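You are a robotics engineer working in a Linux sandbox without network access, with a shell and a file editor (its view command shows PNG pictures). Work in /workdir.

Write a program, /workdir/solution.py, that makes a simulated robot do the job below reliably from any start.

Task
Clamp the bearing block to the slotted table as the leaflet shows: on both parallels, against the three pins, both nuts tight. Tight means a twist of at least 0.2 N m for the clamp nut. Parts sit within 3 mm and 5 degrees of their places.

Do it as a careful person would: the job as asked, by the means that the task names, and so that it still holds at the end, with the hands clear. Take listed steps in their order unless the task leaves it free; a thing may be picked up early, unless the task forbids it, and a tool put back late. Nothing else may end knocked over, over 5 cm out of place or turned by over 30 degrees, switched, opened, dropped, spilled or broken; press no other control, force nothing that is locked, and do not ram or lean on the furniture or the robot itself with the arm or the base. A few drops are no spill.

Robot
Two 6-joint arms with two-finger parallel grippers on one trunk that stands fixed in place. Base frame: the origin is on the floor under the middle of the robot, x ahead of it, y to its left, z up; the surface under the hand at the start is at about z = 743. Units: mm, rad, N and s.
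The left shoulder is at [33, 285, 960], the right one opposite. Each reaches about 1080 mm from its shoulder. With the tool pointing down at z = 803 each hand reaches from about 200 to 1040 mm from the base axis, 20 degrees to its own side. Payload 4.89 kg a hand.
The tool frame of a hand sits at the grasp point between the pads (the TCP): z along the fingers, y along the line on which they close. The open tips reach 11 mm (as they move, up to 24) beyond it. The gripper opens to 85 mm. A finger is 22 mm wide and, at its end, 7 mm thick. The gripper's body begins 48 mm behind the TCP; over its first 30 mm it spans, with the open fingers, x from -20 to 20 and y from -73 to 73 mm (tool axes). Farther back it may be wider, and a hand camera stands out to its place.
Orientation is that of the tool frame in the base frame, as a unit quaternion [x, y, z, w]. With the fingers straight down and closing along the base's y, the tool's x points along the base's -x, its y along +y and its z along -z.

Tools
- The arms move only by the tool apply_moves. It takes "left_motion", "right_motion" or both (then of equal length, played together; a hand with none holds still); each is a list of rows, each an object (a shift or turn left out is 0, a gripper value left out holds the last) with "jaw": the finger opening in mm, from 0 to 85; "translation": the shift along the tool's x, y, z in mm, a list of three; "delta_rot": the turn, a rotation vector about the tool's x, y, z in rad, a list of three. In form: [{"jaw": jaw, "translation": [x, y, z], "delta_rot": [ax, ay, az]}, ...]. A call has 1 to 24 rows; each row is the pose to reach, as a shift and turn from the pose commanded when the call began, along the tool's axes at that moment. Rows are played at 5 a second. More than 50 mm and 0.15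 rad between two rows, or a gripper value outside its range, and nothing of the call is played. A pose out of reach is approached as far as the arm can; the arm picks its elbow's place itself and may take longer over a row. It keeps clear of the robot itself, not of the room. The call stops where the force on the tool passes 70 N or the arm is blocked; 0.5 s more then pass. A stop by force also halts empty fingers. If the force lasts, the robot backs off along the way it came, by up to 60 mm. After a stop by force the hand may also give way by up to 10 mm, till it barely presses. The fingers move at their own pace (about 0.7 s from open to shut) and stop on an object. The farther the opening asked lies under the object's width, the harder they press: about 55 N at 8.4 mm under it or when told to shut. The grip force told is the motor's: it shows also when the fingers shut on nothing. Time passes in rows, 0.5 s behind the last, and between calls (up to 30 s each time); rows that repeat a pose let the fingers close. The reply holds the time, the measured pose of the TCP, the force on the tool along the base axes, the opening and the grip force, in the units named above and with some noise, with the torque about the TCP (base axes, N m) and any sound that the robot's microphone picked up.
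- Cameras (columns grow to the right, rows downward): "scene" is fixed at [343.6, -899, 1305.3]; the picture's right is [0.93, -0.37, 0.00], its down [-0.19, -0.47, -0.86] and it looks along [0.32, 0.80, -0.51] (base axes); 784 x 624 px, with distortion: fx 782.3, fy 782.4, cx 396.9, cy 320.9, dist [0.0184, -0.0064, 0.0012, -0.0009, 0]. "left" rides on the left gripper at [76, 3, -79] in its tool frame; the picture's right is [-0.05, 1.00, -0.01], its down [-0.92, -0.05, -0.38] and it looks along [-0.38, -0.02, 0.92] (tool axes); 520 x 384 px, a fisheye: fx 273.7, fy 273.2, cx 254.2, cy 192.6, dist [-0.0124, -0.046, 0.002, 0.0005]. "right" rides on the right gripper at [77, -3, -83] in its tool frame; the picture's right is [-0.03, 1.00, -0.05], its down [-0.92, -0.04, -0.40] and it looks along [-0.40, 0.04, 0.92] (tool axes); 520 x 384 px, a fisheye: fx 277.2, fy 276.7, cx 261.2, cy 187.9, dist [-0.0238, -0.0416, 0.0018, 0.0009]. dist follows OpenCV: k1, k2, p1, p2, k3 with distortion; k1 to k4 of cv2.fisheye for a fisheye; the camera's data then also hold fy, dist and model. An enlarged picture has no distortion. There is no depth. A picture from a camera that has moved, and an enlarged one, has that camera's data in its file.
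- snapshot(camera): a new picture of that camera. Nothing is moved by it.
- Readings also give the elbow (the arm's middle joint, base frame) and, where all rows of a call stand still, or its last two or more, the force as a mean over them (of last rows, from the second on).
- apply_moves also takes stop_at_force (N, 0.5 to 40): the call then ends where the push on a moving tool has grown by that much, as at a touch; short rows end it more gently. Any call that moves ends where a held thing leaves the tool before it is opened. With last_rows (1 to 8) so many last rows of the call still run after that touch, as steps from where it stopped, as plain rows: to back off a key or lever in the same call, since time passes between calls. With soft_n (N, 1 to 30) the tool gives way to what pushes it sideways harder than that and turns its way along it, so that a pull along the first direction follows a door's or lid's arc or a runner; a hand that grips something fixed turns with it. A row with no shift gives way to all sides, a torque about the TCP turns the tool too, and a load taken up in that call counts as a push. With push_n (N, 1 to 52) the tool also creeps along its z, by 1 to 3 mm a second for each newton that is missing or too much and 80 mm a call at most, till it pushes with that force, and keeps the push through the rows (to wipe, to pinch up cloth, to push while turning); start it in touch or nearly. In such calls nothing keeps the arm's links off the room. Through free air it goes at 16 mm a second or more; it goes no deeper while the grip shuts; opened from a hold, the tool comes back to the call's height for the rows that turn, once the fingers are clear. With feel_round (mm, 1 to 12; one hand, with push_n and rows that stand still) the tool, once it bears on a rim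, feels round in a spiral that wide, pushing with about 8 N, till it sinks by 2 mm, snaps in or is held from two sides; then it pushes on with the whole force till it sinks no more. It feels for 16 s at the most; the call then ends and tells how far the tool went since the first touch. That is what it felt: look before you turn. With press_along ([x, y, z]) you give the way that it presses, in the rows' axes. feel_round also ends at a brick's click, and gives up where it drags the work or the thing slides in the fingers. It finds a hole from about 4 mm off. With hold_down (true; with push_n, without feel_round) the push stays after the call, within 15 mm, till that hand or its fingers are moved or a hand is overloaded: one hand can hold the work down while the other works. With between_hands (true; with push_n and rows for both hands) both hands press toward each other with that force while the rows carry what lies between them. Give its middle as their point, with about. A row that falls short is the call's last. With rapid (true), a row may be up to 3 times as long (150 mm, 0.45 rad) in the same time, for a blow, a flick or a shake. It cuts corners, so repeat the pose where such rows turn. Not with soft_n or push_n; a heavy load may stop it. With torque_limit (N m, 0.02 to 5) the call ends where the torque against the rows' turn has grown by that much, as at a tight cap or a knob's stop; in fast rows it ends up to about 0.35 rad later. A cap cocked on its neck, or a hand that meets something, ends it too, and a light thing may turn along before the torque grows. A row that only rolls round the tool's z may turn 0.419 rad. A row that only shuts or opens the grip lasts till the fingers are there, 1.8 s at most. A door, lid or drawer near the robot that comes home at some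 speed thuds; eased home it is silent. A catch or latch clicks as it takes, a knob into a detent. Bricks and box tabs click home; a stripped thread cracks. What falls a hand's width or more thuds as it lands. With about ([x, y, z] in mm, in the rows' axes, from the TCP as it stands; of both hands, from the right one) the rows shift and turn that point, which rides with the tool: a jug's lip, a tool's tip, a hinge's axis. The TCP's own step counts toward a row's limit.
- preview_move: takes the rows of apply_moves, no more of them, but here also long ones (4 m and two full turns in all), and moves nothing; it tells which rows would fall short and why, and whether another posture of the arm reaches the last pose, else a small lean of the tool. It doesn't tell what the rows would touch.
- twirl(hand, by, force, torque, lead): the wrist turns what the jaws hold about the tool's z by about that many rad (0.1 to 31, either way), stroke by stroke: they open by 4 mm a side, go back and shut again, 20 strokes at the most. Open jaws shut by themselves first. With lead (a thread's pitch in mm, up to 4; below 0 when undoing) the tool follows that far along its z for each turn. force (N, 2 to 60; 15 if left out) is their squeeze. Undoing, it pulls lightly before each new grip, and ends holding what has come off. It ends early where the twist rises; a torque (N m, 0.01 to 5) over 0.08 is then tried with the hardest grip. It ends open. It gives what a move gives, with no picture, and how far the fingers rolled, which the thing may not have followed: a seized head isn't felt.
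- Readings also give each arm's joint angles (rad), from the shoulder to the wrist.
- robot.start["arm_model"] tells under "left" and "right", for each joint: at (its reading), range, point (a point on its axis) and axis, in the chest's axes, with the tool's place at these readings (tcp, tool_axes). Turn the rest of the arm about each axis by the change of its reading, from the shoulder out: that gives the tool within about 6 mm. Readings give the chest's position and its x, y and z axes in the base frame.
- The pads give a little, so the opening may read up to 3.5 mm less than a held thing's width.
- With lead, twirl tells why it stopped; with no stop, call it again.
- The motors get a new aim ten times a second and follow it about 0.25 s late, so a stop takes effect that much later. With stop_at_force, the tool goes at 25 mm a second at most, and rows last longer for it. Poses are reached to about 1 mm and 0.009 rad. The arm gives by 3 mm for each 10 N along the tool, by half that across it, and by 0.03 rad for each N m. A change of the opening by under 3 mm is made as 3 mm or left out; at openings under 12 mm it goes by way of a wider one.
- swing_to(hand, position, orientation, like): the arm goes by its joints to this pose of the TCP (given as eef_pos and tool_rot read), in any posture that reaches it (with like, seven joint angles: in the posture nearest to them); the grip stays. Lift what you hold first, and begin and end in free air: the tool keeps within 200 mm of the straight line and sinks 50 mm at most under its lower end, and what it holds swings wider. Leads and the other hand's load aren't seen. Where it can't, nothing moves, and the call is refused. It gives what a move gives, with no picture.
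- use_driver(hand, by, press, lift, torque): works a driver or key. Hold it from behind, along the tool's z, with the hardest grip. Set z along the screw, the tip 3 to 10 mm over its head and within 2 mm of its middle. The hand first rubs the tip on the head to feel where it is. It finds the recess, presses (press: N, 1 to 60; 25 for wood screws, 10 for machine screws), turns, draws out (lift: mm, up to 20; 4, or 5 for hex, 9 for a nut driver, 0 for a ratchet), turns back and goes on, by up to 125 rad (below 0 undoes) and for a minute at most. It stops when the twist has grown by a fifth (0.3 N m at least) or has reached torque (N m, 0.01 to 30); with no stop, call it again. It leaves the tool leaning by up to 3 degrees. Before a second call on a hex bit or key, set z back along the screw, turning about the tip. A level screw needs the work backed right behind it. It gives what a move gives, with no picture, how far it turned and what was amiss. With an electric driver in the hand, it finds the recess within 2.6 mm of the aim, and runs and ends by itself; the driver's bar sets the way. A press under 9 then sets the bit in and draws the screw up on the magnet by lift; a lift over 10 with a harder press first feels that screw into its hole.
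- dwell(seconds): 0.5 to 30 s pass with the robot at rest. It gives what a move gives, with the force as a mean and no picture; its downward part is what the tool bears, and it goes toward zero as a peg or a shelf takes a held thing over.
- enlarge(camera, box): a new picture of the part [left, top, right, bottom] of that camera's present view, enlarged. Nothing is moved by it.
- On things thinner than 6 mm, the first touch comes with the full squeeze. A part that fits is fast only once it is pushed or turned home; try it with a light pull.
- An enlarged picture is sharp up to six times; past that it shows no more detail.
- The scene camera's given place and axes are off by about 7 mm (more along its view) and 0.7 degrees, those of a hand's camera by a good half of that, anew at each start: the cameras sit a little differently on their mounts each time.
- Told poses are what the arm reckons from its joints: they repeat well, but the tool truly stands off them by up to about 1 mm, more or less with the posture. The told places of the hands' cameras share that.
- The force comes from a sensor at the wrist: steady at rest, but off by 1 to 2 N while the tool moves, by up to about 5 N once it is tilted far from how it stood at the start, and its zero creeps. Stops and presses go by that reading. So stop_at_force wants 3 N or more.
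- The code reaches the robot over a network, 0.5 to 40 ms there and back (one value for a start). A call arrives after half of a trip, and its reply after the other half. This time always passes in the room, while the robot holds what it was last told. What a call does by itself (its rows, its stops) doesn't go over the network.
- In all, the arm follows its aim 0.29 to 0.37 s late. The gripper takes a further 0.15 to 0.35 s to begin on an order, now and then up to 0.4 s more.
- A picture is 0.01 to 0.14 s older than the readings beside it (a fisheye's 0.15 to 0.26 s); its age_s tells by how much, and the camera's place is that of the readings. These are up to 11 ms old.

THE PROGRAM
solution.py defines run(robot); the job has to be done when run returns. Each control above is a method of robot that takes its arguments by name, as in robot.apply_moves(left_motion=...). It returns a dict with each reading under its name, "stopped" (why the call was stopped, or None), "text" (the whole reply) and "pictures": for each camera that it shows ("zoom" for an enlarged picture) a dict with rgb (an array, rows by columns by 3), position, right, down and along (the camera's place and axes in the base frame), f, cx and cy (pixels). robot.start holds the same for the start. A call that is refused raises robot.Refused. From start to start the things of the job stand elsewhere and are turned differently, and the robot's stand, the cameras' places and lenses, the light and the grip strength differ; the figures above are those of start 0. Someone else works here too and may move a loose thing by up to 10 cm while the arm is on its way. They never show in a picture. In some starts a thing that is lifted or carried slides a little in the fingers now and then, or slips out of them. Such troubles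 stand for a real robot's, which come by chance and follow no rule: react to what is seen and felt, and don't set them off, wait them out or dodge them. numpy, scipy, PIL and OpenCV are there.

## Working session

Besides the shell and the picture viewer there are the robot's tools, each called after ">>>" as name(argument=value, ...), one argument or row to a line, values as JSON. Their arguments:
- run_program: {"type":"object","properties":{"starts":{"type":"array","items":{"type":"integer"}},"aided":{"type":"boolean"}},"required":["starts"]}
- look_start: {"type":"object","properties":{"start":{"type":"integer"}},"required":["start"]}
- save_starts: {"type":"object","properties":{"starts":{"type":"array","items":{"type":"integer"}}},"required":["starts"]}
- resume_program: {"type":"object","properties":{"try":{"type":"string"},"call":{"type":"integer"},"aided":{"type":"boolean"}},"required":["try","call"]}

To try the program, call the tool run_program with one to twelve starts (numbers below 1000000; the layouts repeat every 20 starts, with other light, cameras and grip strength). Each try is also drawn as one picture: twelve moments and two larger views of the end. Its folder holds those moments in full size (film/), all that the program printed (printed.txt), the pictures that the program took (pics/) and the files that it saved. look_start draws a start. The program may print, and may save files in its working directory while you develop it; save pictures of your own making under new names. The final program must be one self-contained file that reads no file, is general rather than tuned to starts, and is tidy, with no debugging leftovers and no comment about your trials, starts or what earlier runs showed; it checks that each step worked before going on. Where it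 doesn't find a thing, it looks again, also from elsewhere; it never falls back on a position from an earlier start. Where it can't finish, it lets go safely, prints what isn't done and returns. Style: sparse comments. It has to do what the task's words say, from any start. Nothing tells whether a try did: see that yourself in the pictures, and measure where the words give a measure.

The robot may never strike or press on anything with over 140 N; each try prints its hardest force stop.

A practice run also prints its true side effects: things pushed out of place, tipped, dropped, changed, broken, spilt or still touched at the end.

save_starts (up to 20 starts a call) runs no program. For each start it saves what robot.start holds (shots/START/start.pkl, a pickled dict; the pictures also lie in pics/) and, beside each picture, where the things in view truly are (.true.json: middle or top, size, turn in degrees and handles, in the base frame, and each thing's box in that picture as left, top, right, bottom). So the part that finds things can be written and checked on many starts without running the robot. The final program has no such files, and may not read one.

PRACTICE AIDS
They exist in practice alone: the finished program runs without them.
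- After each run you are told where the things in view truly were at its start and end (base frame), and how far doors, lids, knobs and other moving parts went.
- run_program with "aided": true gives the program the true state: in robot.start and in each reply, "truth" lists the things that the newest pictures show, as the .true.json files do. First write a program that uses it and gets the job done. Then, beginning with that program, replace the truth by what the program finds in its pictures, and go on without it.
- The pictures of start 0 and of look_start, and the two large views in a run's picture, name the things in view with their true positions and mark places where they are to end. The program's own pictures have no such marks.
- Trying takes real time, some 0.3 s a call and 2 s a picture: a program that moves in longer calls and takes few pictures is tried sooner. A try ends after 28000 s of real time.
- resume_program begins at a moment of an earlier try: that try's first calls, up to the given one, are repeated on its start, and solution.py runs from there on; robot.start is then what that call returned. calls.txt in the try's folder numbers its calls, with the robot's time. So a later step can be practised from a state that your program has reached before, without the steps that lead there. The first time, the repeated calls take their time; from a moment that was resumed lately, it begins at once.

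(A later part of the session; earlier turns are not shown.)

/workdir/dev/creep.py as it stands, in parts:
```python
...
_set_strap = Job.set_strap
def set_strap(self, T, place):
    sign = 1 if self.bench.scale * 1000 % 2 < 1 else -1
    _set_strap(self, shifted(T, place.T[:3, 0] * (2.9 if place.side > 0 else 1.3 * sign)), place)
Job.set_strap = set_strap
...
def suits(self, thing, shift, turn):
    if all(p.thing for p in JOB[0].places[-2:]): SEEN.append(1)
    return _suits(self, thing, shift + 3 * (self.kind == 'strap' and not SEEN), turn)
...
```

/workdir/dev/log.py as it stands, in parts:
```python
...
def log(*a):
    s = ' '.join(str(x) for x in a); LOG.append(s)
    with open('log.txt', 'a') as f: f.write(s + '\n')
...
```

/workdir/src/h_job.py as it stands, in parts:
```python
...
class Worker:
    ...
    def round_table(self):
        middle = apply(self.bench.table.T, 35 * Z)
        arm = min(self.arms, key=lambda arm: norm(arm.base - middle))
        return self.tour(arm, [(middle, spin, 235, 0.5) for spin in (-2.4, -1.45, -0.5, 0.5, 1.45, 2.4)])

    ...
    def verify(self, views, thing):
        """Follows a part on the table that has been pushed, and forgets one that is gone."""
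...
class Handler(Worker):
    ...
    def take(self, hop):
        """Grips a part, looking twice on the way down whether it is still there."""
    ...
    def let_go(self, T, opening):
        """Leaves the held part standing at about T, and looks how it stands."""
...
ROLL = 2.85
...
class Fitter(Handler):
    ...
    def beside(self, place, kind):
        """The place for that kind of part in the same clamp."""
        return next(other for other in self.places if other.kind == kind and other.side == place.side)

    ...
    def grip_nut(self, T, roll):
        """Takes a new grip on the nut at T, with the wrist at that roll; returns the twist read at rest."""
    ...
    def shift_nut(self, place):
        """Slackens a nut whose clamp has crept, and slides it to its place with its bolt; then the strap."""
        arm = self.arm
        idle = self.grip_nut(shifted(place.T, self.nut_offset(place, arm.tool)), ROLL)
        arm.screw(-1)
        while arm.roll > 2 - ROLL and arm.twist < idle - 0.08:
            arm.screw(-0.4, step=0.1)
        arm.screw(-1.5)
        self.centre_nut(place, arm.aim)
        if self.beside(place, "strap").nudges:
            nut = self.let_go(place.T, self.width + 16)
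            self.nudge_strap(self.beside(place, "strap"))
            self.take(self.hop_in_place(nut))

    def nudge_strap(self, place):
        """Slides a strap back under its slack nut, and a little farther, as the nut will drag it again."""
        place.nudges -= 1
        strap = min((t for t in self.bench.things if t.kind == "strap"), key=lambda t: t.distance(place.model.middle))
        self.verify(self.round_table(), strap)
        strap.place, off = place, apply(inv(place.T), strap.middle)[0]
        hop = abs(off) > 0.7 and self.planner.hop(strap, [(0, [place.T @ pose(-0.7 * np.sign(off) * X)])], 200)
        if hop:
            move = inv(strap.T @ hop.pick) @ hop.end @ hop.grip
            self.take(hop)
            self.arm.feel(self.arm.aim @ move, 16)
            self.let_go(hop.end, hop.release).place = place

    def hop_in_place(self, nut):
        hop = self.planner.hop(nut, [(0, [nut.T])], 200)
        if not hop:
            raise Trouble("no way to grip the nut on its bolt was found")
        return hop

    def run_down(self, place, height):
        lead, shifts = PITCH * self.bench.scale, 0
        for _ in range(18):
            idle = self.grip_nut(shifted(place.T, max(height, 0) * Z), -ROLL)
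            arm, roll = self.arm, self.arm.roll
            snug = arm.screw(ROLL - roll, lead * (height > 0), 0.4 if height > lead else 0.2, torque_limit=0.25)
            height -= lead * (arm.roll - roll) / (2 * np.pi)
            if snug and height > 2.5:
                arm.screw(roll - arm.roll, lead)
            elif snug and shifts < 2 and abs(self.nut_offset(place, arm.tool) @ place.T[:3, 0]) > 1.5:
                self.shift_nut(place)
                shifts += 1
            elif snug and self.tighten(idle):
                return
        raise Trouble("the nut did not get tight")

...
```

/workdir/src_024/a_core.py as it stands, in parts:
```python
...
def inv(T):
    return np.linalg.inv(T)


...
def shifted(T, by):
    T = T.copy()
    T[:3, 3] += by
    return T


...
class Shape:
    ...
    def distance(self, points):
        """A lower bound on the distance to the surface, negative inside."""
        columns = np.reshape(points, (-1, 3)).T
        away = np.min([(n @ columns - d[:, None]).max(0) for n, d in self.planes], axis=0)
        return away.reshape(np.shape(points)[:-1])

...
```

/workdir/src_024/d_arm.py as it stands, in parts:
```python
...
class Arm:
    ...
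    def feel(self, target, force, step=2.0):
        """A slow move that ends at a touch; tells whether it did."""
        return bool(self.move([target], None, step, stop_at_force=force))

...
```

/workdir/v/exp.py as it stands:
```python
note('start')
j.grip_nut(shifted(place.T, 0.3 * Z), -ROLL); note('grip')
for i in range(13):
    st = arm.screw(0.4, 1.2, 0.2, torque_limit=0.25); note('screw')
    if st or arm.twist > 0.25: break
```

```bash
cd /workdir && timeout 60 python3 dev/rep.py 033 && cat > dev/tr.py <<'E'
import sys,glob,re
for run in sorted(glob.glob('runs/%s*/log.txt'%sys.argv[1])):
    print(run); last=None
    for i,l in enumerate(open(run)):
        l=re.sub(r' +',' ',l.strip())
        if l.startswith('TRUTH'):
            s='; '.join(x for x in l[6:].split('; ') if x.startswith(('strap','packer')))
            n='; '.join(x for x in l[6:].split('; ') if x.startswith(('nut')))
            if s!=last and s.count('strap')==2 and s.count('packer')==2: print(' ',i,s,'|',n); last=s
        elif 'nudge_strap<' in l or l.startswith(('VERIFY strap','PLACED nut','TROUBLE')) or 'centre_nut<shift' in l: print(' ',i,l[:120])
E
python3 dev/tr.py 033
```

```text
033_start67 seen 14 max nut1.9/0.0° pac1.5/-0.6° bol2.1/0.0° low bol0.51 bol0.49 twist 0.40 0.30 0.70
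   SLIP parallel #209 [-227.0 -183.4 50.6]
   DETECT e3 1s parallel [-230 -187 6] up0.00 0.80 missing []
   260:aside parallel left cost 123 [-229.9 -186.9 6.3] -> [187.4 -160.0 42.3] lean 38/52
   283:aside parallel right cost 123 [180.3 -160.9 42.3] -> [276.0 -160.0 0.0] lean 52/38
   666:aside nut right cost 69 [375.2 142.4 7.4] -> [70.0 -158.0 0.0] lean 23/23
   778:VERIFY strap [-2.5 -0.4] 1.1 v57% s0.79 OFF
033_start68 seen 14 max  low  twist 0.32 0.53 0.82
   115:pin the left tool went since the first touch: [-0.8, 0.0, 0.0]
   236:aside parallel right cost 135 [214.1 251.0 6.7] -> [-4.0 -162.0 13.5] lean 30/30
   460:the strap is no longer where it was
   DETECT e7 1s strap [-203 -66 6] up1.00 0.93; nut [-301 -138 7] up1.00 0.85 missing []
   745:VERIFY strap [-3.3 -0.0] 0.3 v59% s0.67 OFF
033_start78 seen 14 max pac1.4/0.2° low bol0.44 twist 0.33 0.30 0.31
   115:pin the left tool went since the first touch: [-1.6, 0.8, -4.8]
   729:VERIFY strap [-2.3 0.5] 0.5 v51% s0.79 OFF
   812:the nut is no longer where it was
   DETECT e10 1s missing []
033_start83 seen 14 max nut1.3/0.0° nut2.3/0.0° str2.2/1.1° bol1.5/0.0° bol2.9/0.0° low bol0.42 bol0.43 twist 0.55 0.60 0.56 0.60
   738:VERIFY strap [2.2 -0.2] 0.4 v48% s0.74 OFF
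   855:VERIFY strap [-2.3 0.1] 0.7 v50% s0.77 OFF
runs/033_start67/log.txt
  242 TROUBLE a part slipped out of the fingers
  521 packer+1 [1.8 0.6]; packer-1 [0.4 0.1]; strap+1 [-3.1 1.2]; strap-1 [-0.8 -0.3] | 
  537 VERIFY strap [-3.0 0.5] -0.2 v79% s0.80
  538 VERIFY strap [-0.6 -0.3] 0.0 v70% s0.82
  615 #470 centre_nut<shift_nut l 15 [-67.6 -0.1 106.2] F [-0.5 -0.1 -0.5] M-0.03 o 29.7
  634 VERIFY strap [-0.4 -0.2] 0.2 v49% s0.76
  664 PLACED nut [0.3 0.1] s0.94
  760 packer+1 [1.8 0.6]; packer-1 [0.4 0.1]; strap+1 [-2.4 0.0]; strap-1 [-0.8 -0.3] | nut+1 [-0.0 0.4]; nut-1 [-0.0 -0.3]
  762 PLACED nut [ 0.2 -0.2] s0.98
  778 VERIFY strap [-2.5 -0.4] 1.1 v57% s0.79 OFF
  779 VERIFY strap [-0.7 -0.2] 0.2 v49% s0.77
  812 #616 centre_nut<shift_nut l 15 [ 68.1 -0.2 106.5] F [-0.5 -0.1 -0.4] M-0.03 o 29.7
  830 VERIFY strap [73.7 -0.5 71.9] 1.2 v58% s0.77
  843 #640 nudge_strap<shift_nut l 16 [103.9 -0.3 90.4] F [-1.0 -0.7 -0.4] M-0.01 o 25.7
  846 packer+1 [1.8 0.6]; packer-1 [0.4 0.1]; strap+1 [0.8 0.4]; strap-1 [-0.8 -0.3] | nut+1 [4.1 0.5]; nut-1 [-0.0 -0.3]
  875 PLACED nut [2.1 0.0] s0.95
  892 VERIFY strap [-0.6 -0.2] 0.2 v49% s0.77
  893 VERIFY strap [0.3 0.3] -0.4 v49% s0.82
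runs/033_start68/log.txt
  460 TROUBLE the strap is no longer where it was
  495 packer+1 [ 0.8 -0.3]; packer-1 [-0.5 -0.4]; strap+1 [-3.5 0.8]; strap-1 [ 0.8 -0.3] | 
  512 VERIFY strap [-2.9 0.8] -0.1 v78% s0.75
  513 VERIFY strap [1.1 0.1] -0.4 v70% s0.84
  591 #454 centre_nut<shift_nut l 15 [-61.2 -0.3 99.3] F [-0.3 -0.4 2.3] M-0.03 o 26.7
  594 packer+1 [ 0.8 -0.3]; packer-1 [-0.5 -0.4]; strap+1 [-3.5 0.8]; strap-1 [ 1.8 -0.4] | nut-1 [ 0.1 -0.5]
  610 VERIFY strap [1.6 0.3] -0.5 v49% s0.75
  624 #480 nudge_strap<shift_nut l 16 [-95.5 -0.4 86.5] F [ 0.7 -0.4 -0.2] M0.00 o 23.2
  627 packer+1 [ 0.8 -0.3]; packer-1 [-0.5 -0.4]; strap+1 [-3.5 0.8]; strap-1 [-0.2 -0.3] | nut-1 [-1.9 -0.5]
  655 packer+1 [ 0.8 -0.3]; packer-1 [-0.5 -0.4]; strap+1 [-3.5 0.8]; strap-1 [-0.2 0.7] | nut-1 [-0.9 -0.5]
  657 PLACED nut [-1.1 -0.6] s0.94
  727 packer+1 [ 0.8 -0.3]; packer-1 [-0.5 -0.4]; strap+1 [-3.5 -0.2]; strap-1 [-0.2 0.7] | nut+1 [-1.8 -0.1]; nut-1 [-0.9 -0.5]
  729 PLACED nut [-1.0 -0.1] s0.97
  745 VERIFY strap [-3.3 -0.0] 0.3 v59% s0.67 OFF
  746 VERIFY strap [-0.1 0.8] -0.6 v48% s0.75
  780 #596 centre_nut<shift_nut r 15 [61.6 0.1 99.7] F [2.6 0.1 0.5] M-0.03 o 26.7
  798 VERIFY strap [66.1 -0.0 65.3] 0.4 v59% s0.70
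  810 #619 nudge_strap<shift_nut r 16 [94.0 0.9 86.6] F [1.7 0.0 1.3] M-0.02 o 23.2
  813 packer+1 [ 0.8 -0.3]; packer-1 [-0.5 -0.4]; strap+1 [ 0.5 -0.3]; strap-1 [-0.2 0.7] | nut+1 [ 3.2 -0.2]; nut-1 [-0.9 -0.5]
  843 packer+1 [ 0.8 -0.3]; packer-1 [-0.5 -0.4]; strap+1 [-0.5 -0.3]; strap-1 [-0.2 0.7] | nut+1 [-0.8 -0.1]; nut-1 [-0.9 -0.5]
  845 PLACED nut [-0.4 -0.3] s0.89
  861 VERIFY strap [-0.3 0.7] -0.5 v48% s0.76
  862 VERIFY strap [0.0 0.2] 0.9 v50% s0.73
runs/033_start78/log.txt
  445 packer+1 [-0.8 0.9]; packer-1 [-1.8 -0.2]; strap+1 [-3.0 0.2]; strap-1 [ 0.8 -1.5] | 
  462 VERIFY strap [-2.3 0.8] 0.2 v71% s0.84
  463 VERIFY strap [ 0.6 -1.2] 0.3 v70% s0.82
  572 PLACED nut [0.1 0.4] s0.96
  639 #503 centre_nut<shift_nut l 15 [-66.7 0.1 106.1] F [0.4 0.6 0.8] M0.00 o 29.3
  642 packer+1 [-0.8 0.9]; packer-1 [-1.8 -0.2]; strap+1 [-3.0 0.2]; strap-1 [ 1.6 -0.3] | nut+1 [-0.7 -0.0]; nut-1 [-0.7 -0.0]
  658 VERIFY strap [ 1.3 -0.2] 0.8 v51% s0.75
  670 #527 nudge_strap<shift_nut r 16 [-97.0 1.8 89.7] F [ 0.0 -1.2 0.2] M-0.03 o 25.2
  673 packer+1 [-0.8 0.9]; packer-1 [-1.8 -0.2]; strap+1 [-3.0 0.2]; strap-1 [0.2 1.4] | nut+1 [-0.7 -0.0]; nut-1 [-1.9 0.7]
  711 packer+1 [-0.8 0.9]; packer-1 [-1.8 -0.2]; strap+1 [-3.0 0.2]; strap-1 [0.4 0.5] | nut+1 [-0.7 -0.0]; nut-1 [-0.7 -0.0]
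  713 PLACED nut [ 0.4 -0.7] s0.95
  729 VERIFY strap [-2.3 0.5] 0.5 v51% s0.79 OFF
  730 VERIFY strap [0.3 0.5] -0.7 v50% s0.77
  770 #597 centre_nut<shift_nut r 15 [ 67.2 0.6 106.2] F [ 5.0 -1.7 -0.5] M-0.04 o 29.3
  773 packer+1 [-0.8 0.9]; packer-1 [-1.8 -0.2]; strap+1 [-2.8 -0.7]; strap-1 [0.4 0.5] | nut+1 [-0.5 -1.0]; nut-1 [-0.7 -0.0]
  789 VERIFY strap [72.8 -0.1 71.1] 1.1 v51% s0.80
  801 #621 nudge_strap<shift_nut r 16 [98.2 0.7 91.5] F [ 1.5 -1.0 -1.4] M0.00 o 25.2
  804 packer+1 [-0.8 0.9]; packer-1 [-1.8 -0.2]; strap+1 [1.0 1.1]; strap-1 [0.4 0.5] | nut+1 [3.2 0.8]; nut-1 [-0.7 -0.0]
  812 TROUBLE the nut is no longer where it was
  843 VERIFY strap [1.1 1.2] 0.0 v49% s0.80
  844 VERIFY strap [0.2 0.5] -0.7 v50% s0.74
  877 #670 centre_nut<shift_nut r 15 [ 66.7 -0.2 105.2] F [ 1.2 -2.0 -1.2] M-0.03 o 29.3
  880 packer+1 [-0.8 0.9]; packer-1 [-1.8 -0.2]; strap+1 [1.2 0.1]; strap-1 [0.4 0.5] | nut+1 [-0.7 -0.0]; nut-1 [-0.7 -0.0]
  895 VERIFY strap [1.0 0.4] 1.1 v49% s0.80
  907 #693 nudge_strap<shift_nut r 16 [95.7 0.2 91.5] F [ 1.1 -2.0 -0.9] M-0.03 o 25.2
  910 packer+1 [-0.8 0.9]; packer-1 [-1.8 -0.2]; strap+1 [-1.0 0.6]; strap-1 [0.4 0.5] | nut+1 [0.3 0.2]; nut-1 [-0.7 -0.0]
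  923 packer+1 [-0.8 0.9]; packer-1 [-1.8 -0.2]; strap+1 [-0.8 -0.3]; strap-1 [0.4 0.5] | nut-1 [-0.7 -0.0]
  967 packer+1 [-0.8 0.9]; packer-1 [-1.8 -0.2]; strap+1 [-1.8 -0.5]; strap-1 [0.4 0.5] | nut+1 [-0.7 -0.0]; nut-1 [-0.7 -0.0]
  969 PLACED nut [-0.7 0.3] s0.92
  986 VERIFY strap [-1.1 0.2] 0.8 v50% s0.80
  987 VERIFY strap [0.2 0.5] -0.8 v50% s0.79
runs/033_start83/log.txt
  446 packer+1 [-0.3 0.4]; packer-1 [ 0.3 -0.1]; strap+1 [-4.1 -0.8]; strap-1 [ 0.8 -1.6] | 
  464 VERIFY strap [ 0.9 -0.7] -0.1 v69% s0.85
  465 VERIFY strap [-3.4 0.1] -0.1 v71% s0.82
  542 #417 centre_nut<shift_nut l 15 [-61.6 -0.3 98.7] F [-1.4 -0.3 -0.1] M0.01 o 26.8
  561 VERIFY strap [ 1.3 -0.8] 0.4 v49% s0.76
  574 #442 nudge_strap<shift_nut l 16 [-93.9 -0.6 86.6] F [-0.7 -0.2 1.3] M0.04 o 22.9
  577 packer+1 [-0.3 0.4]; packer-1 [ 0.3 -0.1]; strap+1 [-4.1 -0.8]; strap-1 [-1.1 -0.4] | nut-1 [-2.8 -1.0]
  603 packer+1 [-0.3 0.4]; packer-1 [ 0.3 -0.1]; strap+1 [-4.1 -0.8]; strap-1 [-0.1 -0.5] | nut-1 [-1.8 -1.1]
  605 PLACED nut [-1.4 -0.2] s0.92
  672 #523 centre_nut<shift_nut r 15 [60.7 -0.4 99.4] F [-2.8 -0.2 3.1] M-0.04 o 26.4
  675 packer+1 [-0.3 0.4]; packer-1 [ 0.3 -0.1]; strap+1 [-0.0 -0.3]; strap-1 [-0.1 -0.5] | nut+1 [-0.4 -0.4]; nut-1 [-1.8 -1.1]
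  692 VERIFY strap [0.1 0.0] 0.2 v49% s0.75
  720 packer+1 [-0.3 0.4]; packer-1 [ 0.3 -0.1]; strap+1 [ 2.0 -0.5]; strap-1 [-0.1 -0.5] | nut+1 [-0.4 -0.4]; nut-1 [-1.8 -1.1]
  722 PLACED nut [ 0.4 -0.0] s0.99
  738 VERIFY strap [ 2.2 -0.2] 0.4 v48% s0.74 OFF
  739 VERIFY strap [-0.3 -0.5] -0.0 v49% s0.79
  772 #591 centre_nut<shift_nut l 15 [61.4 -1.0 99.2] F [-1.7 -1.2 1.5] M0.01 o 26.8
  790 VERIFY strap [70.9 -0.3 65.0] 0.4 v48% s0.71
  803 #615 nudge_strap<shift_nut r 16 [87.8 0.5 86.1] F [-0.8 -1.5 0.3] M0.00 o 23.1
  806 packer+1 [-0.3 0.4]; packer-1 [ 0.3 -0.1]; strap+1 [-1.0 -0.2]; strap-1 [-0.1 -0.5] | nut+1 [-2.5 -1.2]; nut-1 [-1.8 -1.1]
  820 packer+1 [-0.3 0.4]; packer-1 [ 0.3 -0.1]; strap+1 [-1.1 -1.2]; strap-1 [-0.1 -0.5] | nut-1 [-1.8 -1.1]
  835 packer+1 [-0.3 0.4]; packer-1 [ 0.3 -0.1]; strap+1 [-3.0 0.1]; strap-1 [-0.1 -0.5] | nut+1 [-2.5 -1.2]; nut-1 [-1.8 -1.1]
  837 PLACED nut [-1.6 -0.4] s0.96
  854 VERIFY strap [-0.3 -0.3] -0.2 v49% s0.81
  855 VERIFY strap [-2.3 0.1] 0.7 v50% s0.77 OFF
  888 #670 centre_nut<shift_nut l 15 [61.1 -0.7 99.3] F [-2.0 0.3 0.9] M0.04 o 26.8
  906 VERIFY strap [66.5 -0.0 65.0] 0.9 v50% s0.76
  919 #694 nudge_strap<shift_nut r 16 [93.9 0.6 86.2] F [-1.1 -0.6 0.2] M0.01 o 22.9
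  922 packer+1 [-0.3 0.4]; packer-1 [ 0.3 -0.1]; strap+1 [0.1 0.7]; strap-1 [-0.1 -0.5] | nut+1 [2.7 0.3]; nut-1 [-1.8 -1.1]
  952 packer+1 [-0.3 0.4]; packer-1 [ 0.3 -0.1]; strap+1 [ 2.0 -0.5]; strap-1 [-0.1 -0.5] | nut+1 [ 1.6 -0.6]; nut-1 [-1.8 -1.1]
  969 PLACED nut [ 2.2 -0.6] s0.94
  986 VERIFY strap [-0.4 -0.3] -0.2 v49% s0.81
  987 VERIFY strap [2.2 0.1] 1.1 v48% s0.76
```

```bash
cd /workdir && cat dev/snug.py; cat v/resume.txt; for r in 029 030 031; do echo == $r; sed -E 's/ +/ /g' runs/${r}_start83/log.txt | cut -c1-130 | tail -32; done
```

```text
# ======== dev: follow the strap while a nut draws up (resume, aided)
def run(robot):
    d = pickle.load(open('/workdir/runs/028_start83/dev.pkl', 'rb')); T0[0] = time.time()
    spy = Spy(robot); spy.start = {**d['start'], **robot.start, 'pictures': d['start']['pictures'], 'arm_model': d['start']['arm_model']}
    first = spy.start; spy.start = d['start']; j = Job(spy)
    for a in j.arms: a.reading = first; a.fix, a.bias, a.mount = d['arms'][a.name]; a.aim = a.tool; a.mounts = [a.mount] * 50
    T, s, L, _ = d['bench']; B = j.bench = Bench(T, s, L @ inv(FROM_HAND)); j.planner = Planner(B, j.arms)
    arm = j.arm = j.arms[1]; place = Place(B, 'nut', *STEPS['nut'][0]); j.width = 28 * s
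    j.held = place.model.at(inv(arm.tool) @ place.T)
    def note(name):
        out = robot.snapshot(camera='scene'); R = T[:3, :3]
        row = [min((t for t in out['truth'] if k in t['name']), key=lambda t: t['centre'][1], default=None) for k in ('strap', 'clamp nut')]
        print(name, tf(arm.tool[:3, 3]), 'r%.1f' % arm.roll, 'lean', (1000 * lean_and_spin(arm.tool)[0] @ R)[:2], 'aim', (1000 * lean_and_spin(arm.aim)[0] @ R)[:2], 'F', arm.reading['right_force'] @ R, 'cM', (100 * (arm.reading['right_torque'] @ R)).round().astype(int),
              *['%s' % ((tf(t['centre']))[:2]) for t in row if t], row[1]['yaw'], row[1].get('tilt'))
    exec(open('/workdir/v/exp.py').read(), {**globals(), **locals()})
021_start78 8 right
== 029
== 030
#1 set_jaw<grip_nut r [61.5 0.0 99.6] F [-1.0 -1.1 -0.3] M-0.02 o 35.2 
#2 grip_nut<run_down r [61.5 0.2 98.4] F [-0.7 -1.0 0.2] M-0.01 o 35.2 
#3 screw<g r [61.0 0.7 99.1] F [-0.3 -1.0 0.1] M-0.01 o 35.2 
#4 set_jaw<grip r [61.0 0.7 99.2] F [-0.3 -0.9 0.1] M-0.03 o 26.4 
#5 screw<g r {'torque_limit': 0.25} [57.8 -1.5 99.0] F [-1.0 0.2 -0.4] M-0.19 o 26.4 TWIST
#6 set_jaw<grip_nut r [57.8 -1.5 99.0] F [-0.7 -0.6 -0.3] M-0.01 o 35.2 
#7 grip_nut<shift_nut r [57.8 -1.5 99.0] F [-0.6 -1.7 0.1] M-0.02 o 35.2 
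#8 screw<g r [58.0 -1.3 98.9] F [-1.5 -0.4 0.1] M-0.04 o 35.2 
#9 set_jaw<grip r [59.1 -0.2 99.3] F [ 1.2 -3.6 0.0] M0.01 o 26.4 
#10 screw<g r [58.9 -0.4 99.4] F [ 1.5 -2.6 -0.4] M-0.05 o 26.4 
#11 screw<g r [57.6 -1.0 99.2] F [-0.1 -0.4 0.3] M-0.04 o 26.4 
#12 centre_nut<g r 15 [60.7 -0.0 99.3] F [-3.3 0.2 2.6] M-0.06 o 26.4 
#13 set_jaw<grip_nut r [60.8 -0.0 99.3] F [-0.4 -0.9 -0.1] M-0.03 o 35.2 
#14 grip_nut<run_down r [61.6 0.4 98.2] F [-0.6 -1.2 0.7] M-0.02 o 35.2 
#15 screw<g r [61.6 0.4 98.2] F [-0.7 -0.4 0.6] M-0.02 o 35.2 
#16 set_jaw<grip r [61.6 0.4 98.4] F [-0.6 -0.7 1.0] M-0.02 o 26.8 
#17 screw<g r {'torque_limit': 0.25} [61.5 -1.7 98.3] F [-2.1 -0.6 -0.1] M-0.19 o 26.8 TWIST
#18 screw<g r [61.4 -1.7 98.2] F [-0.9 -0.6 0.4] M0.13 o 26.8 
#19 screw<g r [61.3 -1.7 98.2] F [-2.3 1.2 -0.3] M0.28 o 26.8 
#20 screw<g r [61.1 -1.7 98.1] F [-1.3 -0.8 -0.1] M0.24 o 26.8 
#21 screw<g r [61.1 -1.8 98.1] F [-2.2 1.1 -0.3] M0.35 o 26.8 
#22 screw<g r [61.0 -1.5 98.1] F [-1.4 -0.8 1.1] M0.42 o 26.4 
#23 screw<g r [61.0 -1.5 98.1] F [-1.5 -1.0 0.2] M0.46 o 26.4 
== 031
#1 set_jaw<grip_nut r [61.5 0.0 99.6] F [-0.8 -1.1 -0.5] M-0.02 o 35.2 
#2 grip_nut<<module> r [61.5 0.3 98.4] F [-0.4 -1.3 0.5] M-0.01 o 35.2 
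#3 screw<grip_nut r [61.1 0.6 98.6] F [-1.7 -1.4 -1.2] M-0.02 o 35.2 
#4 set_jaw<grip r [60.9 0.8 98.8] F [-1.7 -1.0 -0.8] M-0.02 o 26.4 
#5 screw<<module> r {'torque_limit': 0.25} [61.4 0.7 98.7] F [-0.8 -2.9 -0.3] M-0.01 o 26.4 
#6 screw<<module> r {'torque_limit': 0.25} [61.1 0.9 98.7] F [-0.8 -1.4 0.4] M-0.02 o 26.4 
#7 screw<<module> r {'torque_limit': 0.25} [61.6 0.1 98.8] F [-1.9 -2.3 0.0] M-0.01 o 26.4 
#8 screw<<module> r {'torque_limit': 0.25} [61.5 0.1 98.8] F [-3.0 -1.4 0.0] M0.01 o 26.4 
#9 screw<<module> r {'torque_limit': 0.25} [61.4 -0.4 98.8] F [-5.4 -2.8 -0.1] M0.01 o 26.4 
#10 screw<<module> r {'torque_limit': 0.25} [60.7 -0.8 98.6] F [-5.9 -1.4 0.3] M0.03 o 26.4 
#11 screw<<module> r {'torque_limit': 0.25} [59.8 -0.9 98.6] F [-8.2 0.1 0.1] M0.04 o 26.4 
#12 screw<<module> r {'torque_limit': 0.25} [59.3 -1.3 98.7] F [-7.4 5.0 0.1] M0.10 o 26.4 
#13 screw<<module> r {'torque_limit': 0.25} [58.8 -1.3 98.6] F [-6.6 3.7 -0.1] M0.14 o 26.4 
#14 screw<<module> r {'torque_limit': 0.25} [58.3 -1.1 98.7] F [-3.6 7.4 0.6] M0.21 o 26.4 
#15 screw<<module> r {'torque_limit': 0.25} [58.8 -0.6 98.4] F [ 0.7 0.1 -0.1] M0.09 o 26.4 TWISTsed: can't read runs/029_start83/log.txt: No such file or directory
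```

```bash
cd /workdir && sed -n '655,673p;704,719p;821,834p;938,951p' runs/033_start83/log.txt | sed -E 's/ +/ /g' | grep -v TRUTH | cut -c1-140
```

```text
#505 set_jaw<grip r [ 61.0 0.4 101.3] F [-0.9 -0.1 0.0] M-0.01 o 26.8 
#506 screw<run_down r {'torque_limit': 0.25} [ 61.0 0.2 100.6] F [-2.7 -0.1 -0.4] M-0.01 o 26.8 
#507 set_jaw<grip_nut r [ 61.3 1.0 100.2] F [-1.0 -0.4 -0.3] M-0.02 o 34.8 
#508 grip_nut<run_down r [ 61.4 1.0 100.2] F [-0.1 -1.0 -0.1] M-0.02 o 34.8 
#509 screw<grip_nut r [ 61.2 0.8 100.1] F [-2.1 -0.9 -0.7] M-0.02 o 34.8 
#510 set_jaw<grip r [ 61.2 0.8 100.3] F [-2.1 -0.9 -0.4] M-0.02 o 26.8 
#511 screw<run_down r {'torque_limit': 0.25} [61.5 0.3 99.3] F [-1.6 -1.1 0.0] M-0.02 o 26.8 
#512 set_jaw<grip_nut r [61.5 0.3 99.3] F [-1.4 -0.6 -0.2] M-0.02 o 35.2 
#513 grip_nut<run_down r [61.0 1.2 99.3] F [ 0.0 -1.3 -0.2] M-0.02 o 35.2 
#514 screw<grip_nut r [61.1 0.6 99.5] F [-1.6 -1.3 -0.7] M-0.02 o 35.2 
#515 set_jaw<grip r [61.3 0.7 99.5] F [-0.8 -1.1 -0.3] M-0.02 o 26.4 
#516 screw<run_down r {'torque_limit': 0.25} [59.2 -1.1 99.2] F [-3.0 -0.6 0.1] M-0.17 o 26.4 TWIST
#517 set_jaw<grip_nut r [59.2 -1.1 99.2] F [-1.2 -1.0 -0.3] M-0.02 o 35.2 
#518 grip_nut<shift_nut r [59.2 -1.0 99.3] F [-0.2 -1.0 0.3] M-0.02 o 35.2 
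#519 screw<grip_nut r [59.5 -0.7 99.3] F [-0.9 -1.1 0.1] M-0.03 o 35.2 
#520 set_jaw<grip r [59.8 -0.1 99.4] F [ 1.5 -3.3 0.1] M-0.03 o 26.4 
#521 screw<shift_nut r [59.4 -0.3 99.4] F [ 1.5 -2.6 2.0] M-0.06 o 26.4 
#522 screw<shift_nut r [58.4 -0.7 99.6] F [-1.6 -0.5 2.3] M-0.05 o 26.4 
#523 centre_nut<shift_nut r 15 [60.7 -0.4 99.4] F [-2.8 -0.2 3.1] M-0.04 o 26.4 
 fit104 locate nut d [ 2.9 -0.2 0.0] r [ 0.0 0.0 -0.0] score 0.50 at [64.0 -0.8 77.4]
#547 set_jaw<grip l [61.2 -0.2 99.2] F [-0.2 -0.5 1.1] M0.04 o 26.4 
 fit105 in_hand nut d [-0.3 -0.1 0.0] r [ 0.0 0.0 -0.0] score 0.88 at 
#549 set_jaw<grip_nut l [61.2 -0.2 99.2] F [-0.5 -0.5 0.8] M0.03 o 35.2 
#550 grip_nut<run_down l [61.2 -0.2 99.2] F [0.0 0.0 1.4] M0.02 o 35.2 
#551 screw<grip_nut l [61.4 -0.4 99.1] F [-0.4 0.1 0.1] M0.02 o 35.2 
#552 set_jaw<grip l [61.4 -0.4 99.2] F [-0.5 -0.4 0.3] M0.01 o 26.8 
#553 screw<run_down l {'torque_limit': 0.25} [60.7 -1.1 99.3] F [-0.7 -1.3 0.7] M-0.18 o 26.8 TWIST
#554 screw<tighten l [60.6 -0.9 99.2] F [-1.6 -1.6 0.4] M0.09 o 26.8 
#555 screw<tighten l [60.5 -0.9 99.2] F [-0.5 -2.0 1.0] M0.13 o 26.8 
#556 screw<tighten l [60.5 -0.9 99.1] F [0.1 1.5 0.7] M0.44 o 26.4 
#557 screw<tighten l [60.5 -0.9 99.1] F [-1.5 -2.2 -0.1] M0.36 o 26.4 
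#558 screw<tighten l [60.4 -0.9 99.1] F [-0.6 -0.2 0.9] M0.48 o 26.4 
#559 screw<tighten l [60.4 -0.9 99.1] F [-0.5 -0.3 0.5] M0.60 o 26.4 
#560 set_jaw<let_go l [60.4 -0.9 99.1] F [-0.4 0.5 0.9] M0.01 o 43.1 
 fit121 in_hand nut d [-0.0 -0.1 0.0] r [-0.0 0.0 -0.0] score 0.94 at 
#627 set_jaw<grip_nut l [58.5 -1.6 99.1] F [-0.2 0.0 1.4] M0.05 o 34.8 
#628 grip_nut<run_down l [61.0 0.8 99.0] F [-0.7 -0.8 0.3] M0.04 o 34.8 
#629 screw<grip_nut l [61.6 0.1 99.4] F [-0.4 -0.5 0.9] M0.03 o 34.8 
#630 set_jaw<grip l [61.7 0.2 99.6] F [-0.3 -0.8 1.2] M0.03 o 26.8 
#631 screw<run_down l {'torque_limit': 0.25} [60.9 -3.3 99.3] F [ 0.4 -1.4 0.9] M-0.16 o 26.8 TWIST
#632 screw<tighten l [60.6 -3.3 99.3] F [ 0.2 -2.0 0.6] M0.23 o 26.8 
#633 screw<tighten l [59.9 -3.9 99.1] F [-2.0 0.7 0.9] M0.22 o 26.8 
#634 screw<tighten l [59.6 -4.0 99.0] F [-2.7 1.0 1.0] M0.29 o 26.8 
#635 screw<tighten l [59.3 -3.9 99.1] F [-2.7 0.4 1.0] M0.52 o 26.8 
#636 screw<tighten l [59.3 -3.8 99.1] F [-2.5 4.9 1.0] M0.42 o 26.8 
#637 screw<tighten l [58.8 -3.3 99.1] F [-4.2 6.5 1.0] M0.56 o 26.8 
#638 set_jaw<let_go l [58.8 -3.3 99.2] F [-0.2 -0.3 0.9] M0.05 o 43.1 
 fit137 in_hand nut d [-0.3 -0.0 0.0] r [-0.0 -0.0 -0.0] score 0.87 at 
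#706 set_jaw<grip_nut l [64.3 0.5 99.5] F [0.5 0.0 1.0] M0.05 o 34.8 
#707 grip_nut<run_down l [61.0 -0.4 99.2] F [ 0.2 -0.7 1.0] M0.03 o 34.8 
#708 screw<grip_nut l [60.8 -0.4 98.9] F [0.4 0.1 1.7] M0.04 o 34.8 
#709 set_jaw<grip l [61.3 -1.0 99.5] F [-1.7 -2.1 1.7] M0.03 o 26.8 
#710 screw<run_down l {'torque_limit': 0.25} [62.2 1.1 99.4] F [ 1.5 -1.3 1.3] M-0.17 o 26.8 TWIST
#711 screw<tighten l [62.4 1.2 99.4] F [ 2.2 -3.8 1.4] M0.22 o 26.8 
#712 screw<tighten l [62.7 1.2 99.4] F [ 2.9 -3.6 0.8] M0.34 o 26.8 
#713 screw<tighten l [63.0 1.1 99.3] F [ 3.4 -6.3 1.3] M0.33 o 26.8 
#714 screw<tighten l [63.1 1.1 99.3] F [ 2.9 -6.9 0.9] M0.37 o 26.8 
#715 screw<tighten l [63.4 1.0 99.3] F [ 1.5 -5.4 1.3] M0.59 o 26.4 
#716 screw<tighten l [63.4 0.8 99.3] F [ 1.0 -5.9 1.1] M0.45 o 26.4 
#717 screw<tighten l [63.4 0.6 99.3] F [ 2.1 -6.6 0.8] M0.60 o 26.4 
#718 set_jaw<let_go l [63.6 1.0 99.5] F [ 0.1 -0.5 0.6] M0.01 o 43.1 
```

```bash
cd /workdir && timeout 100 python3 dev/strap.py 013 014 015 021 023 028 | cut -c1-120; cat > dev/snugs.py <<'E'
import sys,glob,re,numpy as np
def vec(l,k=0): return np.array([float(x) for x in re.findall(r'\[(.*?)\]',l)[k].split()])
A=[]
for run in sorted(sum((glob.glob('runs/%s*/log.txt'%a) for a in sys.argv[1:]),[])):
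    L=[l.strip() for l in open(run) if l.startswith('#')]
    d=[(vec(l)-vec(L[i-1]))[:2] for i,l in enumerate(L) if 'screw<run_down' in l and 'TWIST' in l]
    A+=d
    print(run.split('/')[1],' '.join('%.1f,%.1f'%tuple(x) for x in d),end=' | ')
A=np.array(A); print('\nrms',np.sqrt((A**2).mean(0)),len(A))
E
timeout 100 python3 dev/snugs.py 015 021 023 028 033
```

```text
013_start41 pre [0.5, 0.3] post [0.5, 0.5] shifts []
013_start43 pre [-0.7, -0.2] post [-0.4, -0.3] shifts []
013_start44 pre [-0.7, 1.1] post [-0.3, 0.6] shifts []
013_start46 pre [-0.8, -0.1] post [-0.7, -0.7] shifts []
014_start47 pre [0.7, -0.4] post [0.7, -0.2] shifts []
014_start48 pre [-0.3, 0.2] post [-0.3, 0.9] shifts []
014_start49 pre [0.3, 0.2] post [-0.2, 0.0] shifts []
014_start51 pre [0.3, -0.4] post [0.4, -0.5] shifts []
014_start52 pre [0.5, -0.4] post [-0.0, -0.6] shifts []
015_start53 pre [0.7, 0.4] post [1.7, 0.3] shifts []
015_start54 pre [-0.4, 0.8] post [0.3, 0.5] shifts []
015_start55 pre [-0.4, -0.5] post [-0.3, -0.8] shifts []
021_start59 pre [-0.4, 0.1] post [-0.2, -0.4] shifts []
021_start60 pre [-0.2, 0.1] post [-0.2, 0.0] shifts []
021_start61 pre [0.4, 0.4] post [0.3, 0.2] shifts []
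021_start62 pre [0.0, -0.4] post [0.2, -0.5] shifts []
021_start76 pre [-0.0, 0.7] post [-0.0, 0.5] shifts []
021_start78 pre [0.8, 0.2] post [0.5, 0.5] shifts []
023_start63 pre [0.2, 0.1] post [0.1, -0.1] shifts []
023_start64 pre [-0.7, 0.5] post [-0.6, 0.4] shifts []
023_start65 pre [0.4, -0.1] post [0.4, 0.3] shifts []
023_start66 pre [-0.4, 0.0] post [-0.4, 0.0] shifts []
023_start67 pre [-0.0, 0.3] post [0.2, 0.5] shifts ['+1:1.3']
023_start68 pre [-0.7, 0.1] post [-0.1, 1.6] shifts []
028_start83 pre [0.1, 0.1] post [0.5, 1.6] shifts ['+1:2.1']
015_start53 0.6,0.0 0.0,0.0 -0.4,0.5 | 015_start54 0.0,0.0 0.1,0.0 -0.1,0.6 | 015_start55 -0.7,-0.4 0.2,0.3 | 015_start56  | 015_start57  | 015_start58  | 021_start59 -0.6,-1.3 0.0,-0.3 | 021_start60 0.3,1.0 1.6,2.4 | 021_start61 -1.1,-0.9 -0.3,-0.4 | 021_start62 1.7,0.3 -1.0,-1.2 -0.1,0.0 | 021_start76 0.6,0.7 -0.1,-0.9 | 021_start78 -2.4,-1.1 0.0,-0.5 0.1,-0.7 -0.9,-0.4 0.0,0.0 | 023_start63 0.3,0.1 -0.1,-0.2 0.0,0.0 | 023_start64 0.3,-0.1 -0.2,-0.4 | 023_start65 0.1,0.5 -0.3,-0.5 | 023_start66 -0.2,-0.2 0.2,0.2 -0.1,-0.2 | 023_start67 0.2,-0.3 -2.0,-0.2 -0.4,0.0 | 023_start68 0.4,0.4 -0.5,-1.0 | 028_start83 -0.1,0.0 -2.1,-1.0 -0.4,-1.4 | 033_start67 2.0,0.8 0.3,-0.6 0.1,0.0 0.2,2.3 | 033_start68 0.4,0.1 0.0,-1.5 -1.4,-0.9 -0.4,0.4 | 033_start78 -0.3,0.0 -0.1,0.1 -0.2,-0.2 -0.2,-0.1 -0.1,0.1 -0.1,0.2 | 033_start83 0.0,0.0 -1.1,-1.7 -2.1,-1.8 -0.7,-0.7 -0.8,-3.5 0.9,2.1 | 
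rms [0.80342011 0.92727488] 62
```

```bash
cd /workdir && python3 - <<'E'
p='src/h_job.py'; s=open(p).read()
a=s.index('        if self.beside(place, "strap").nudges:\n            nut = self.let_go')
b=s.index('    def hop_in_place')
s=s[:a]+'''        if self.beside(place, "strap").nudges:
            self.nudge_strap(self.beside(place, "strap"), self.let_go(place.T, self.width + 16))

    def nudge_strap(self, place, nut):
        """Slides a strap back to its place with the slack nut riding on it, and takes the nut again."""
        place.nudges -= 1
        strap = min((t for t in self.bench.things if t.kind == "strap"), key=lambda t: t.distance(place.model.middle))
        self.verify(self.round_table(), strap)
        strap.place = place
        hop = not place.suits(strap, 1.1, 0.05) and self.planner.hop(strap, [(0, [place.T])], 200)
        if hop:
            move = inv(strap.T @ hop.pick) @ hop.end @ hop.grip
            nut.T = shifted(nut.T, place.model.middle - strap.middle)
            self.take(hop)
            self.arm.feel(self.arm.aim @ move, 16)
            self.let_go(hop.end, hop.release).place = place
        self.take(self.hop_in_place(nut))

'''+s[b:]
s=s.replace('''            idle = self.grip_nut(shifted(place.T, max(height, 0) * Z), -ROLL)
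            arm, roll = self.arm, self.arm.roll
''','''            T = shifted(place.T, max(height, 0) * Z)
            if height < lead:
                # A grip crosswise first centres the nut on the wrist's axis; off it, it would drag the strap.
                self.grip_nut(T, np.pi / 2 - ROLL)
            idle = self.grip_nut(T, -ROLL)
            arm, roll = self.arm, self.arm.roll
''')
open(p,'w').write(s)
p='dev/creep.py'; s=open(p).read()
s=s.replace("    _set_strap(self, shifted(T, place.T[:3, 0] * (2.9 if place.side > 0 else 1.3 * sign)), place)","    _set_strap(self, shifted(T, place.T[:3, 0] * (2.9 if place.side > 0 else -1.3)), place)")
open(p,'w').write(s)
E
grep -n -B3 -A8 "TWIST" runs/033_start83/log.txt | grep -E "set_jaw<grip r|set_jaw<grip l|TWIST" | sed -E 's/ +/ /g' | cut -c1-120; sh mk.sh dev/creep.py
```

```text
534-#408 set_jaw<grip l [-61.5 0.0 99.4] F [-0.1 0.3 -0.3] M0.03 o 26.8 
536:#410 screw<run_down l {'torque_limit': 0.25} [-62.4 -0.6 98.9] F [-1.5 0.3 1.1] M-0.32 o 26.8 TWIST
540-#414 set_jaw<grip l [-62.7 -0.9 98.7] F [ 0.1 -1.9 -0.1] M-0.10 o 26.8 
596-#456 set_jaw<grip l [-61.5 -0.2 99.3] F [ 0.1 -1.0 0.8] M0.04 o 26.4 
597:#457 screw<run_down l {'torque_limit': 0.25} [-62.6 -1.9 99.3] F [ 2.0 -2.4 0.4] M-0.23 o 26.4 TWIST
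665-#515 set_jaw<grip r [61.3 0.7 99.5] F [-0.8 -1.1 -0.3] M-0.02 o 26.4 
666:#516 screw<run_down r {'torque_limit': 0.25} [59.2 -1.1 99.2] F [-3.0 -0.6 0.1] M-0.17 o 26.4 TWIST
670-#520 set_jaw<grip r [59.8 -0.1 99.4] F [ 1.5 -3.3 0.1] M-0.03 o 26.4 
711-#552 set_jaw<grip l [61.4 -0.4 99.2] F [-0.5 -0.4 0.3] M0.01 o 26.8 
712:#553 screw<run_down l {'torque_limit': 0.25} [60.7 -1.1 99.3] F [-0.7 -1.3 0.7] M-0.18 o 26.8 TWIST
826-#630 set_jaw<grip l [61.7 0.2 99.6] F [-0.3 -0.8 1.2] M0.03 o 26.8 
827:#631 screw<run_down l {'torque_limit': 0.25} [60.9 -3.3 99.3] F [ 0.4 -1.4 0.9] M-0.16 o 26.8 TWIST
942-#709 set_jaw<grip l [61.3 -1.0 99.5] F [-1.7 -2.1 1.7] M0.03 o 26.8 
943:#710 screw<run_down l {'torque_limit': 0.25} [62.2 1.1 99.4] F [ 1.5 -1.3 1.3] M-0.17 o 26.8 TWIST
```

>>> run_program(
  starts=[83,60,67,62],
  aided=true,
)

```text
start 83: the program ran to its end; ended at 1221 s after 643 calls; force stops 0; side effects: none; picture: runs/034_start83/film.png
truly, at the start (base frame, mm): bearing block middle [794.0, -234.0, 741.0], turned 18.0 degrees; stop pin middle [636.0, 373.0, 751.0], turned -134.0 degrees; stop pin middle [648.0, 302.0, 751.0], turned -103.0 degrees; stop pin middle [693.0, 261.0, 751.0], turned 79.0 degrees; tee bolt middle [566.0, 264.0, 764.0], turned -106.0 degrees; ground parallel middle [827.0, 242.0, 738.0], turned -99.0 degrees; stepped packer middle [837.0, 333.0, 752.0], turned 19.0 degrees; slotted strap middle [544.0, 120.0, 737.0], turned 84.0 degrees; tee bolt middle [757.0, -182.0, 764.0], turned -95.0 degrees; ground parallel middle [588.0, 5.0, 738.0], turned 63.0 degrees; stepped packer middle [572.0, -78.0, 752.0], turned -109.0 degrees; slotted strap middle [618.0, -219.0, 737.0], turned 31.0 degrees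; clamp nut middle [634.0, 433.0, 738.0], turned 18.0 degrees; clamp nut middle [723.0, -208.0, 738.0], turned 178.0 degrees; dowel block middle [744.0, 313.0, 742.0], turned -48.0 degrees; die spring middle [715.0, -409.0, 757.0], turned -109.0 degrees
truly, at the end (base frame, mm): bearing block middle [688.0, 78.0, 781.0], turned 95.0 degrees; stop pin middle [721.0, 54.0, 764.0], turned -132.0 degrees; stop pin middle [715.0, 107.0, 764.0], turned -129.0 degrees; stepped packer middle [678.0, 176.0, 779.0], turned 96.0 degrees; slotted strap middle [681.0, 146.0, 796.0], turned 97.0 degrees; tee bolt middle [695.0, 16.0, 777.0], turned -87.0 degrees; ground parallel middle [673.0, 75.0, 764.0], turned 96.0 degrees; stepped packer middle [700.0, -24.0, 779.0], turned -84.0 degrees; slotted strap middle [695.0, 9.0, 796.0], turned -83.0 degrees; clamp nut middle [682.0, 137.0, 808.0], turned 117.0 degrees; clamp nut middle [695.0, 16.0, 808.0], turned 0.0 degrees
calls 643 pics 187 real 1242

start 60: the program ran to its end; ended at 1235 s after 633 calls; force stops 0; side effects: none; picture: runs/034_start60/film.png
truly, at the start (base frame, mm): bearing block middle [831.0, -289.0, 754.0], turned -15.0 degrees; stop pin middle [710.0, 296.0, 765.0], turned 15.0 degrees; stop pin middle [768.0, 243.0, 765.0], turned -179.0 degrees; stop pin middle [640.0, 154.0, 765.0], turned 120.0 degrees; tee bolt middle [766.0, 141.0, 779.0], turned -96.0 degrees; ground parallel middle [651.0, 233.0, 751.0], turned 47.0 degrees; stepped packer middle [879.0, -81.0, 766.0], turned -59.0 degrees; slotted strap middle [538.0, 13.0, 750.0], turned 122.0 degrees; tee bolt middle [730.0, -281.0, 779.0], turned -54.0 degrees; ground parallel middle [574.0, -96.0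, 751.0], turned 122.0 degrees; stepped packer middle [542.0, -229.0, 766.0], turned 114.0 degrees; slotted strap middle [753.0, -389.0, 750.0], turned 30.0 degrees; clamp nut middle [713.0, 367.0, 751.0], turned -63.0 degrees; clamp nut middle [757.0, -516.0, 751.0], turned -17.0 degrees; dowel block middle [858.0, 208.0, 755.0], turned -106.0 degrees
truly, at the end (base frame, mm): bearing block middle [739.0, -54.0, 798.0], turned 90.0 degrees; stop pin middle [771.0, -25.0, 779.0], turned 161.0 degrees; tee bolt middle [738.0, 12.0, 794.0], turned -93.0 degrees; ground parallel middle [755.0, -54.0, 780.0], turned -90.0 degrees; stepped packer middle [738.0, 56.0, 796.0], turned 90.0 degrees; slotted strap middle [738.0, 22.0, 815.0], turned 90.0 degrees; tee bolt middle [738.0, -121.0, 794.0], turned 87.0 degrees; ground parallel middle [721.0, -54.0, 780.0], turned 90.0 degrees; stepped packer middle [738.0, -164.0, 796.0], turned -90.0 degrees; slotted strap middle [737.0, -129.0, 815.0], turned -90.0 degrees; clamp nut middle [738.0, 12.0, 828.0], turned -151.0 degrees; clamp nut middle [738.0, -121.0, 828.0], turned -137.0 degrees
calls 633 pics 180 real 1245

start 67: the program ran to its end; ended at 1420 s after 739 calls; force stops 0; side effects: none; picture: runs/034_start67/film.png
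truly, at the start (base frame, mm): bearing block middle [931.0, -107.0, 745.0], turned 87.0 degrees; stop pin middle [749.0, 616.0, 757.0], turned -5.0 degrees; stop pin middle [882.0, 457.0, 757.0], turned 127.0 degrees; stop pin middle [769.0, 400.0, 757.0], turned 116.0 degrees; tee bolt middle [674.0, 472.0, 771.0], turned -72.0 degrees; ground parallel middle [611.0, 269.0, 742.0], turned -126.0 degrees; stepped packer middle [885.0, 522.0, 758.0], turned -84.0 degrees; slotted strap middle [631.0, 124.0, 741.0], turned -90.0 degrees; tee bolt middle [707.0, 14.0, 771.0], turned -79.0 degrees; ground parallel middle [549.0, 388.0, 742.0], turned 75.0 degrees; stepped packer middle [832.0, -188.0, 758.0], turned -149.0 degrees; slotted strap middle [917.0, 1.0, 741.0], turned -162.0 degrees; clamp nut middle [657.0, 552.0, 742.0], turned -27.0 degrees; clamp nut middle [997.0, -129.0, 742.0], turned -110.0 degrees; die spring middle [853.0, -294.0, 760.0], turned -125.0 degrees
truly, at the end (base frame, mm): bearing block middle [778.0, 206.0, 790.0], turned -78.0 degrees; stop pin middle [803.0, 242.0, 771.0], turned -25.0 degrees; stop pin middle [816.0, 185.0, 771.0], turned -179.0 degrees; tee bolt middle [762.0, 272.0, 785.0], turned -81.0 degrees; ground parallel middle [760.0, 202.0, 772.0], turned 102.0 degrees; stepped packer middle [752.0, 314.0, 788.0], turned 103.0 degrees; slotted strap middle [793.0, 132.0, 807.0], turned -77.0 degrees; tee bolt middle [792.0, 140.0, 785.0], turned -81.0 degrees; ground parallel middle [793.0, 210.0, 772.0], turned -77.0 degrees; stepped packer middle [803.0, 96.0, 788.0], turned -77.0 degrees; slotted strap middle [760.0, 281.0, 807.0], turned 103.0 degrees; clamp nut middle [762.0, 272.0, 820.0], turned 157.0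 degrees; clamp nut middle [792.0, 140.0, 820.0], turned 121.0 degrees
calls 739 pics 220 real 1381

start 62: the program ran to its end; ended at 1428 s after 743 calls; force stops 0; side effects: none; picture: runs/034_start62/film.png
truly, at the start (base frame, mm): bearing block middle [928.0, -78.0, 753.0], turned 48.0 degrees; stop pin middle [713.0, 559.0, 773.0], turned -82.0 degrees; stop pin middle [799.0, 444.0, 764.0], turned 77.0 degrees; stop pin middle [886.0, 234.0, 764.0], turned 14.0 degrees; tee bolt middle [656.0, 498.0, 778.0], turned -67.0 degrees; ground parallel middle [531.0, 235.0, 750.0], turned 54.0 degrees; stepped packer middle [692.0, 395.0, 765.0], turned 180.0 degrees; slotted strap middle [602.0, 399.0, 749.0], turned 139.0 degrees; tee bolt middle [873.0, 114.0, 778.0], turned -112.0 degrees; ground parallel middle [565.0, 120.0, 750.0], turned -123.0 degrees; stepped packer middle [881.0, 31.0, 765.0], turned -171.0 degrees; slotted strap middle [615.0, 30.0, 749.0], turned -1.0 degrees; clamp nut middle [586.0, 589.0, 750.0], turned 27.0 degrees; clamp nut middle [805.0, -152.0, 750.0], turned 4.0 degrees; dowel block middle [719.0, 512.0, 754.0], turned -82.0 degrees
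truly, at the end (base frame, mm): bearing block middle [720.0, 206.0, 797.0], turned -78.0 degrees; stop pin middle [745.0, 242.0, 778.0], turned -100.0 degrees; stop pin middle [758.0, 185.0, 778.0], turned 13.0 degrees; tee bolt middle [704.0, 272.0, 793.0], turned -80.0 degrees; ground parallel middle [703.0, 203.0, 779.0], turned -77.0 degrees; stepped packer middle [694.0, 314.0, 795.0], turned 103.0 degrees; slotted strap middle [702.0, 279.0, 814.0], turned 103.0 degrees; tee bolt middle [734.0, 140.0, 793.0], turned 100.0 degrees; ground parallel middle [735.0, 210.0, 779.0], turned 102.0 degrees; stepped packer middle [744.0, 98.0, 795.0], turned -77.0 degrees; slotted strap middle [736.0, 133.0, 814.0], turned -75.0 degrees; clamp nut middle [704.0, 272.0, 827.0], turned 102.0 degrees; clamp nut middle [734.0, 140.0, 827.0], turned 68.0 degrees
calls 743 pics 222 real 1439
```

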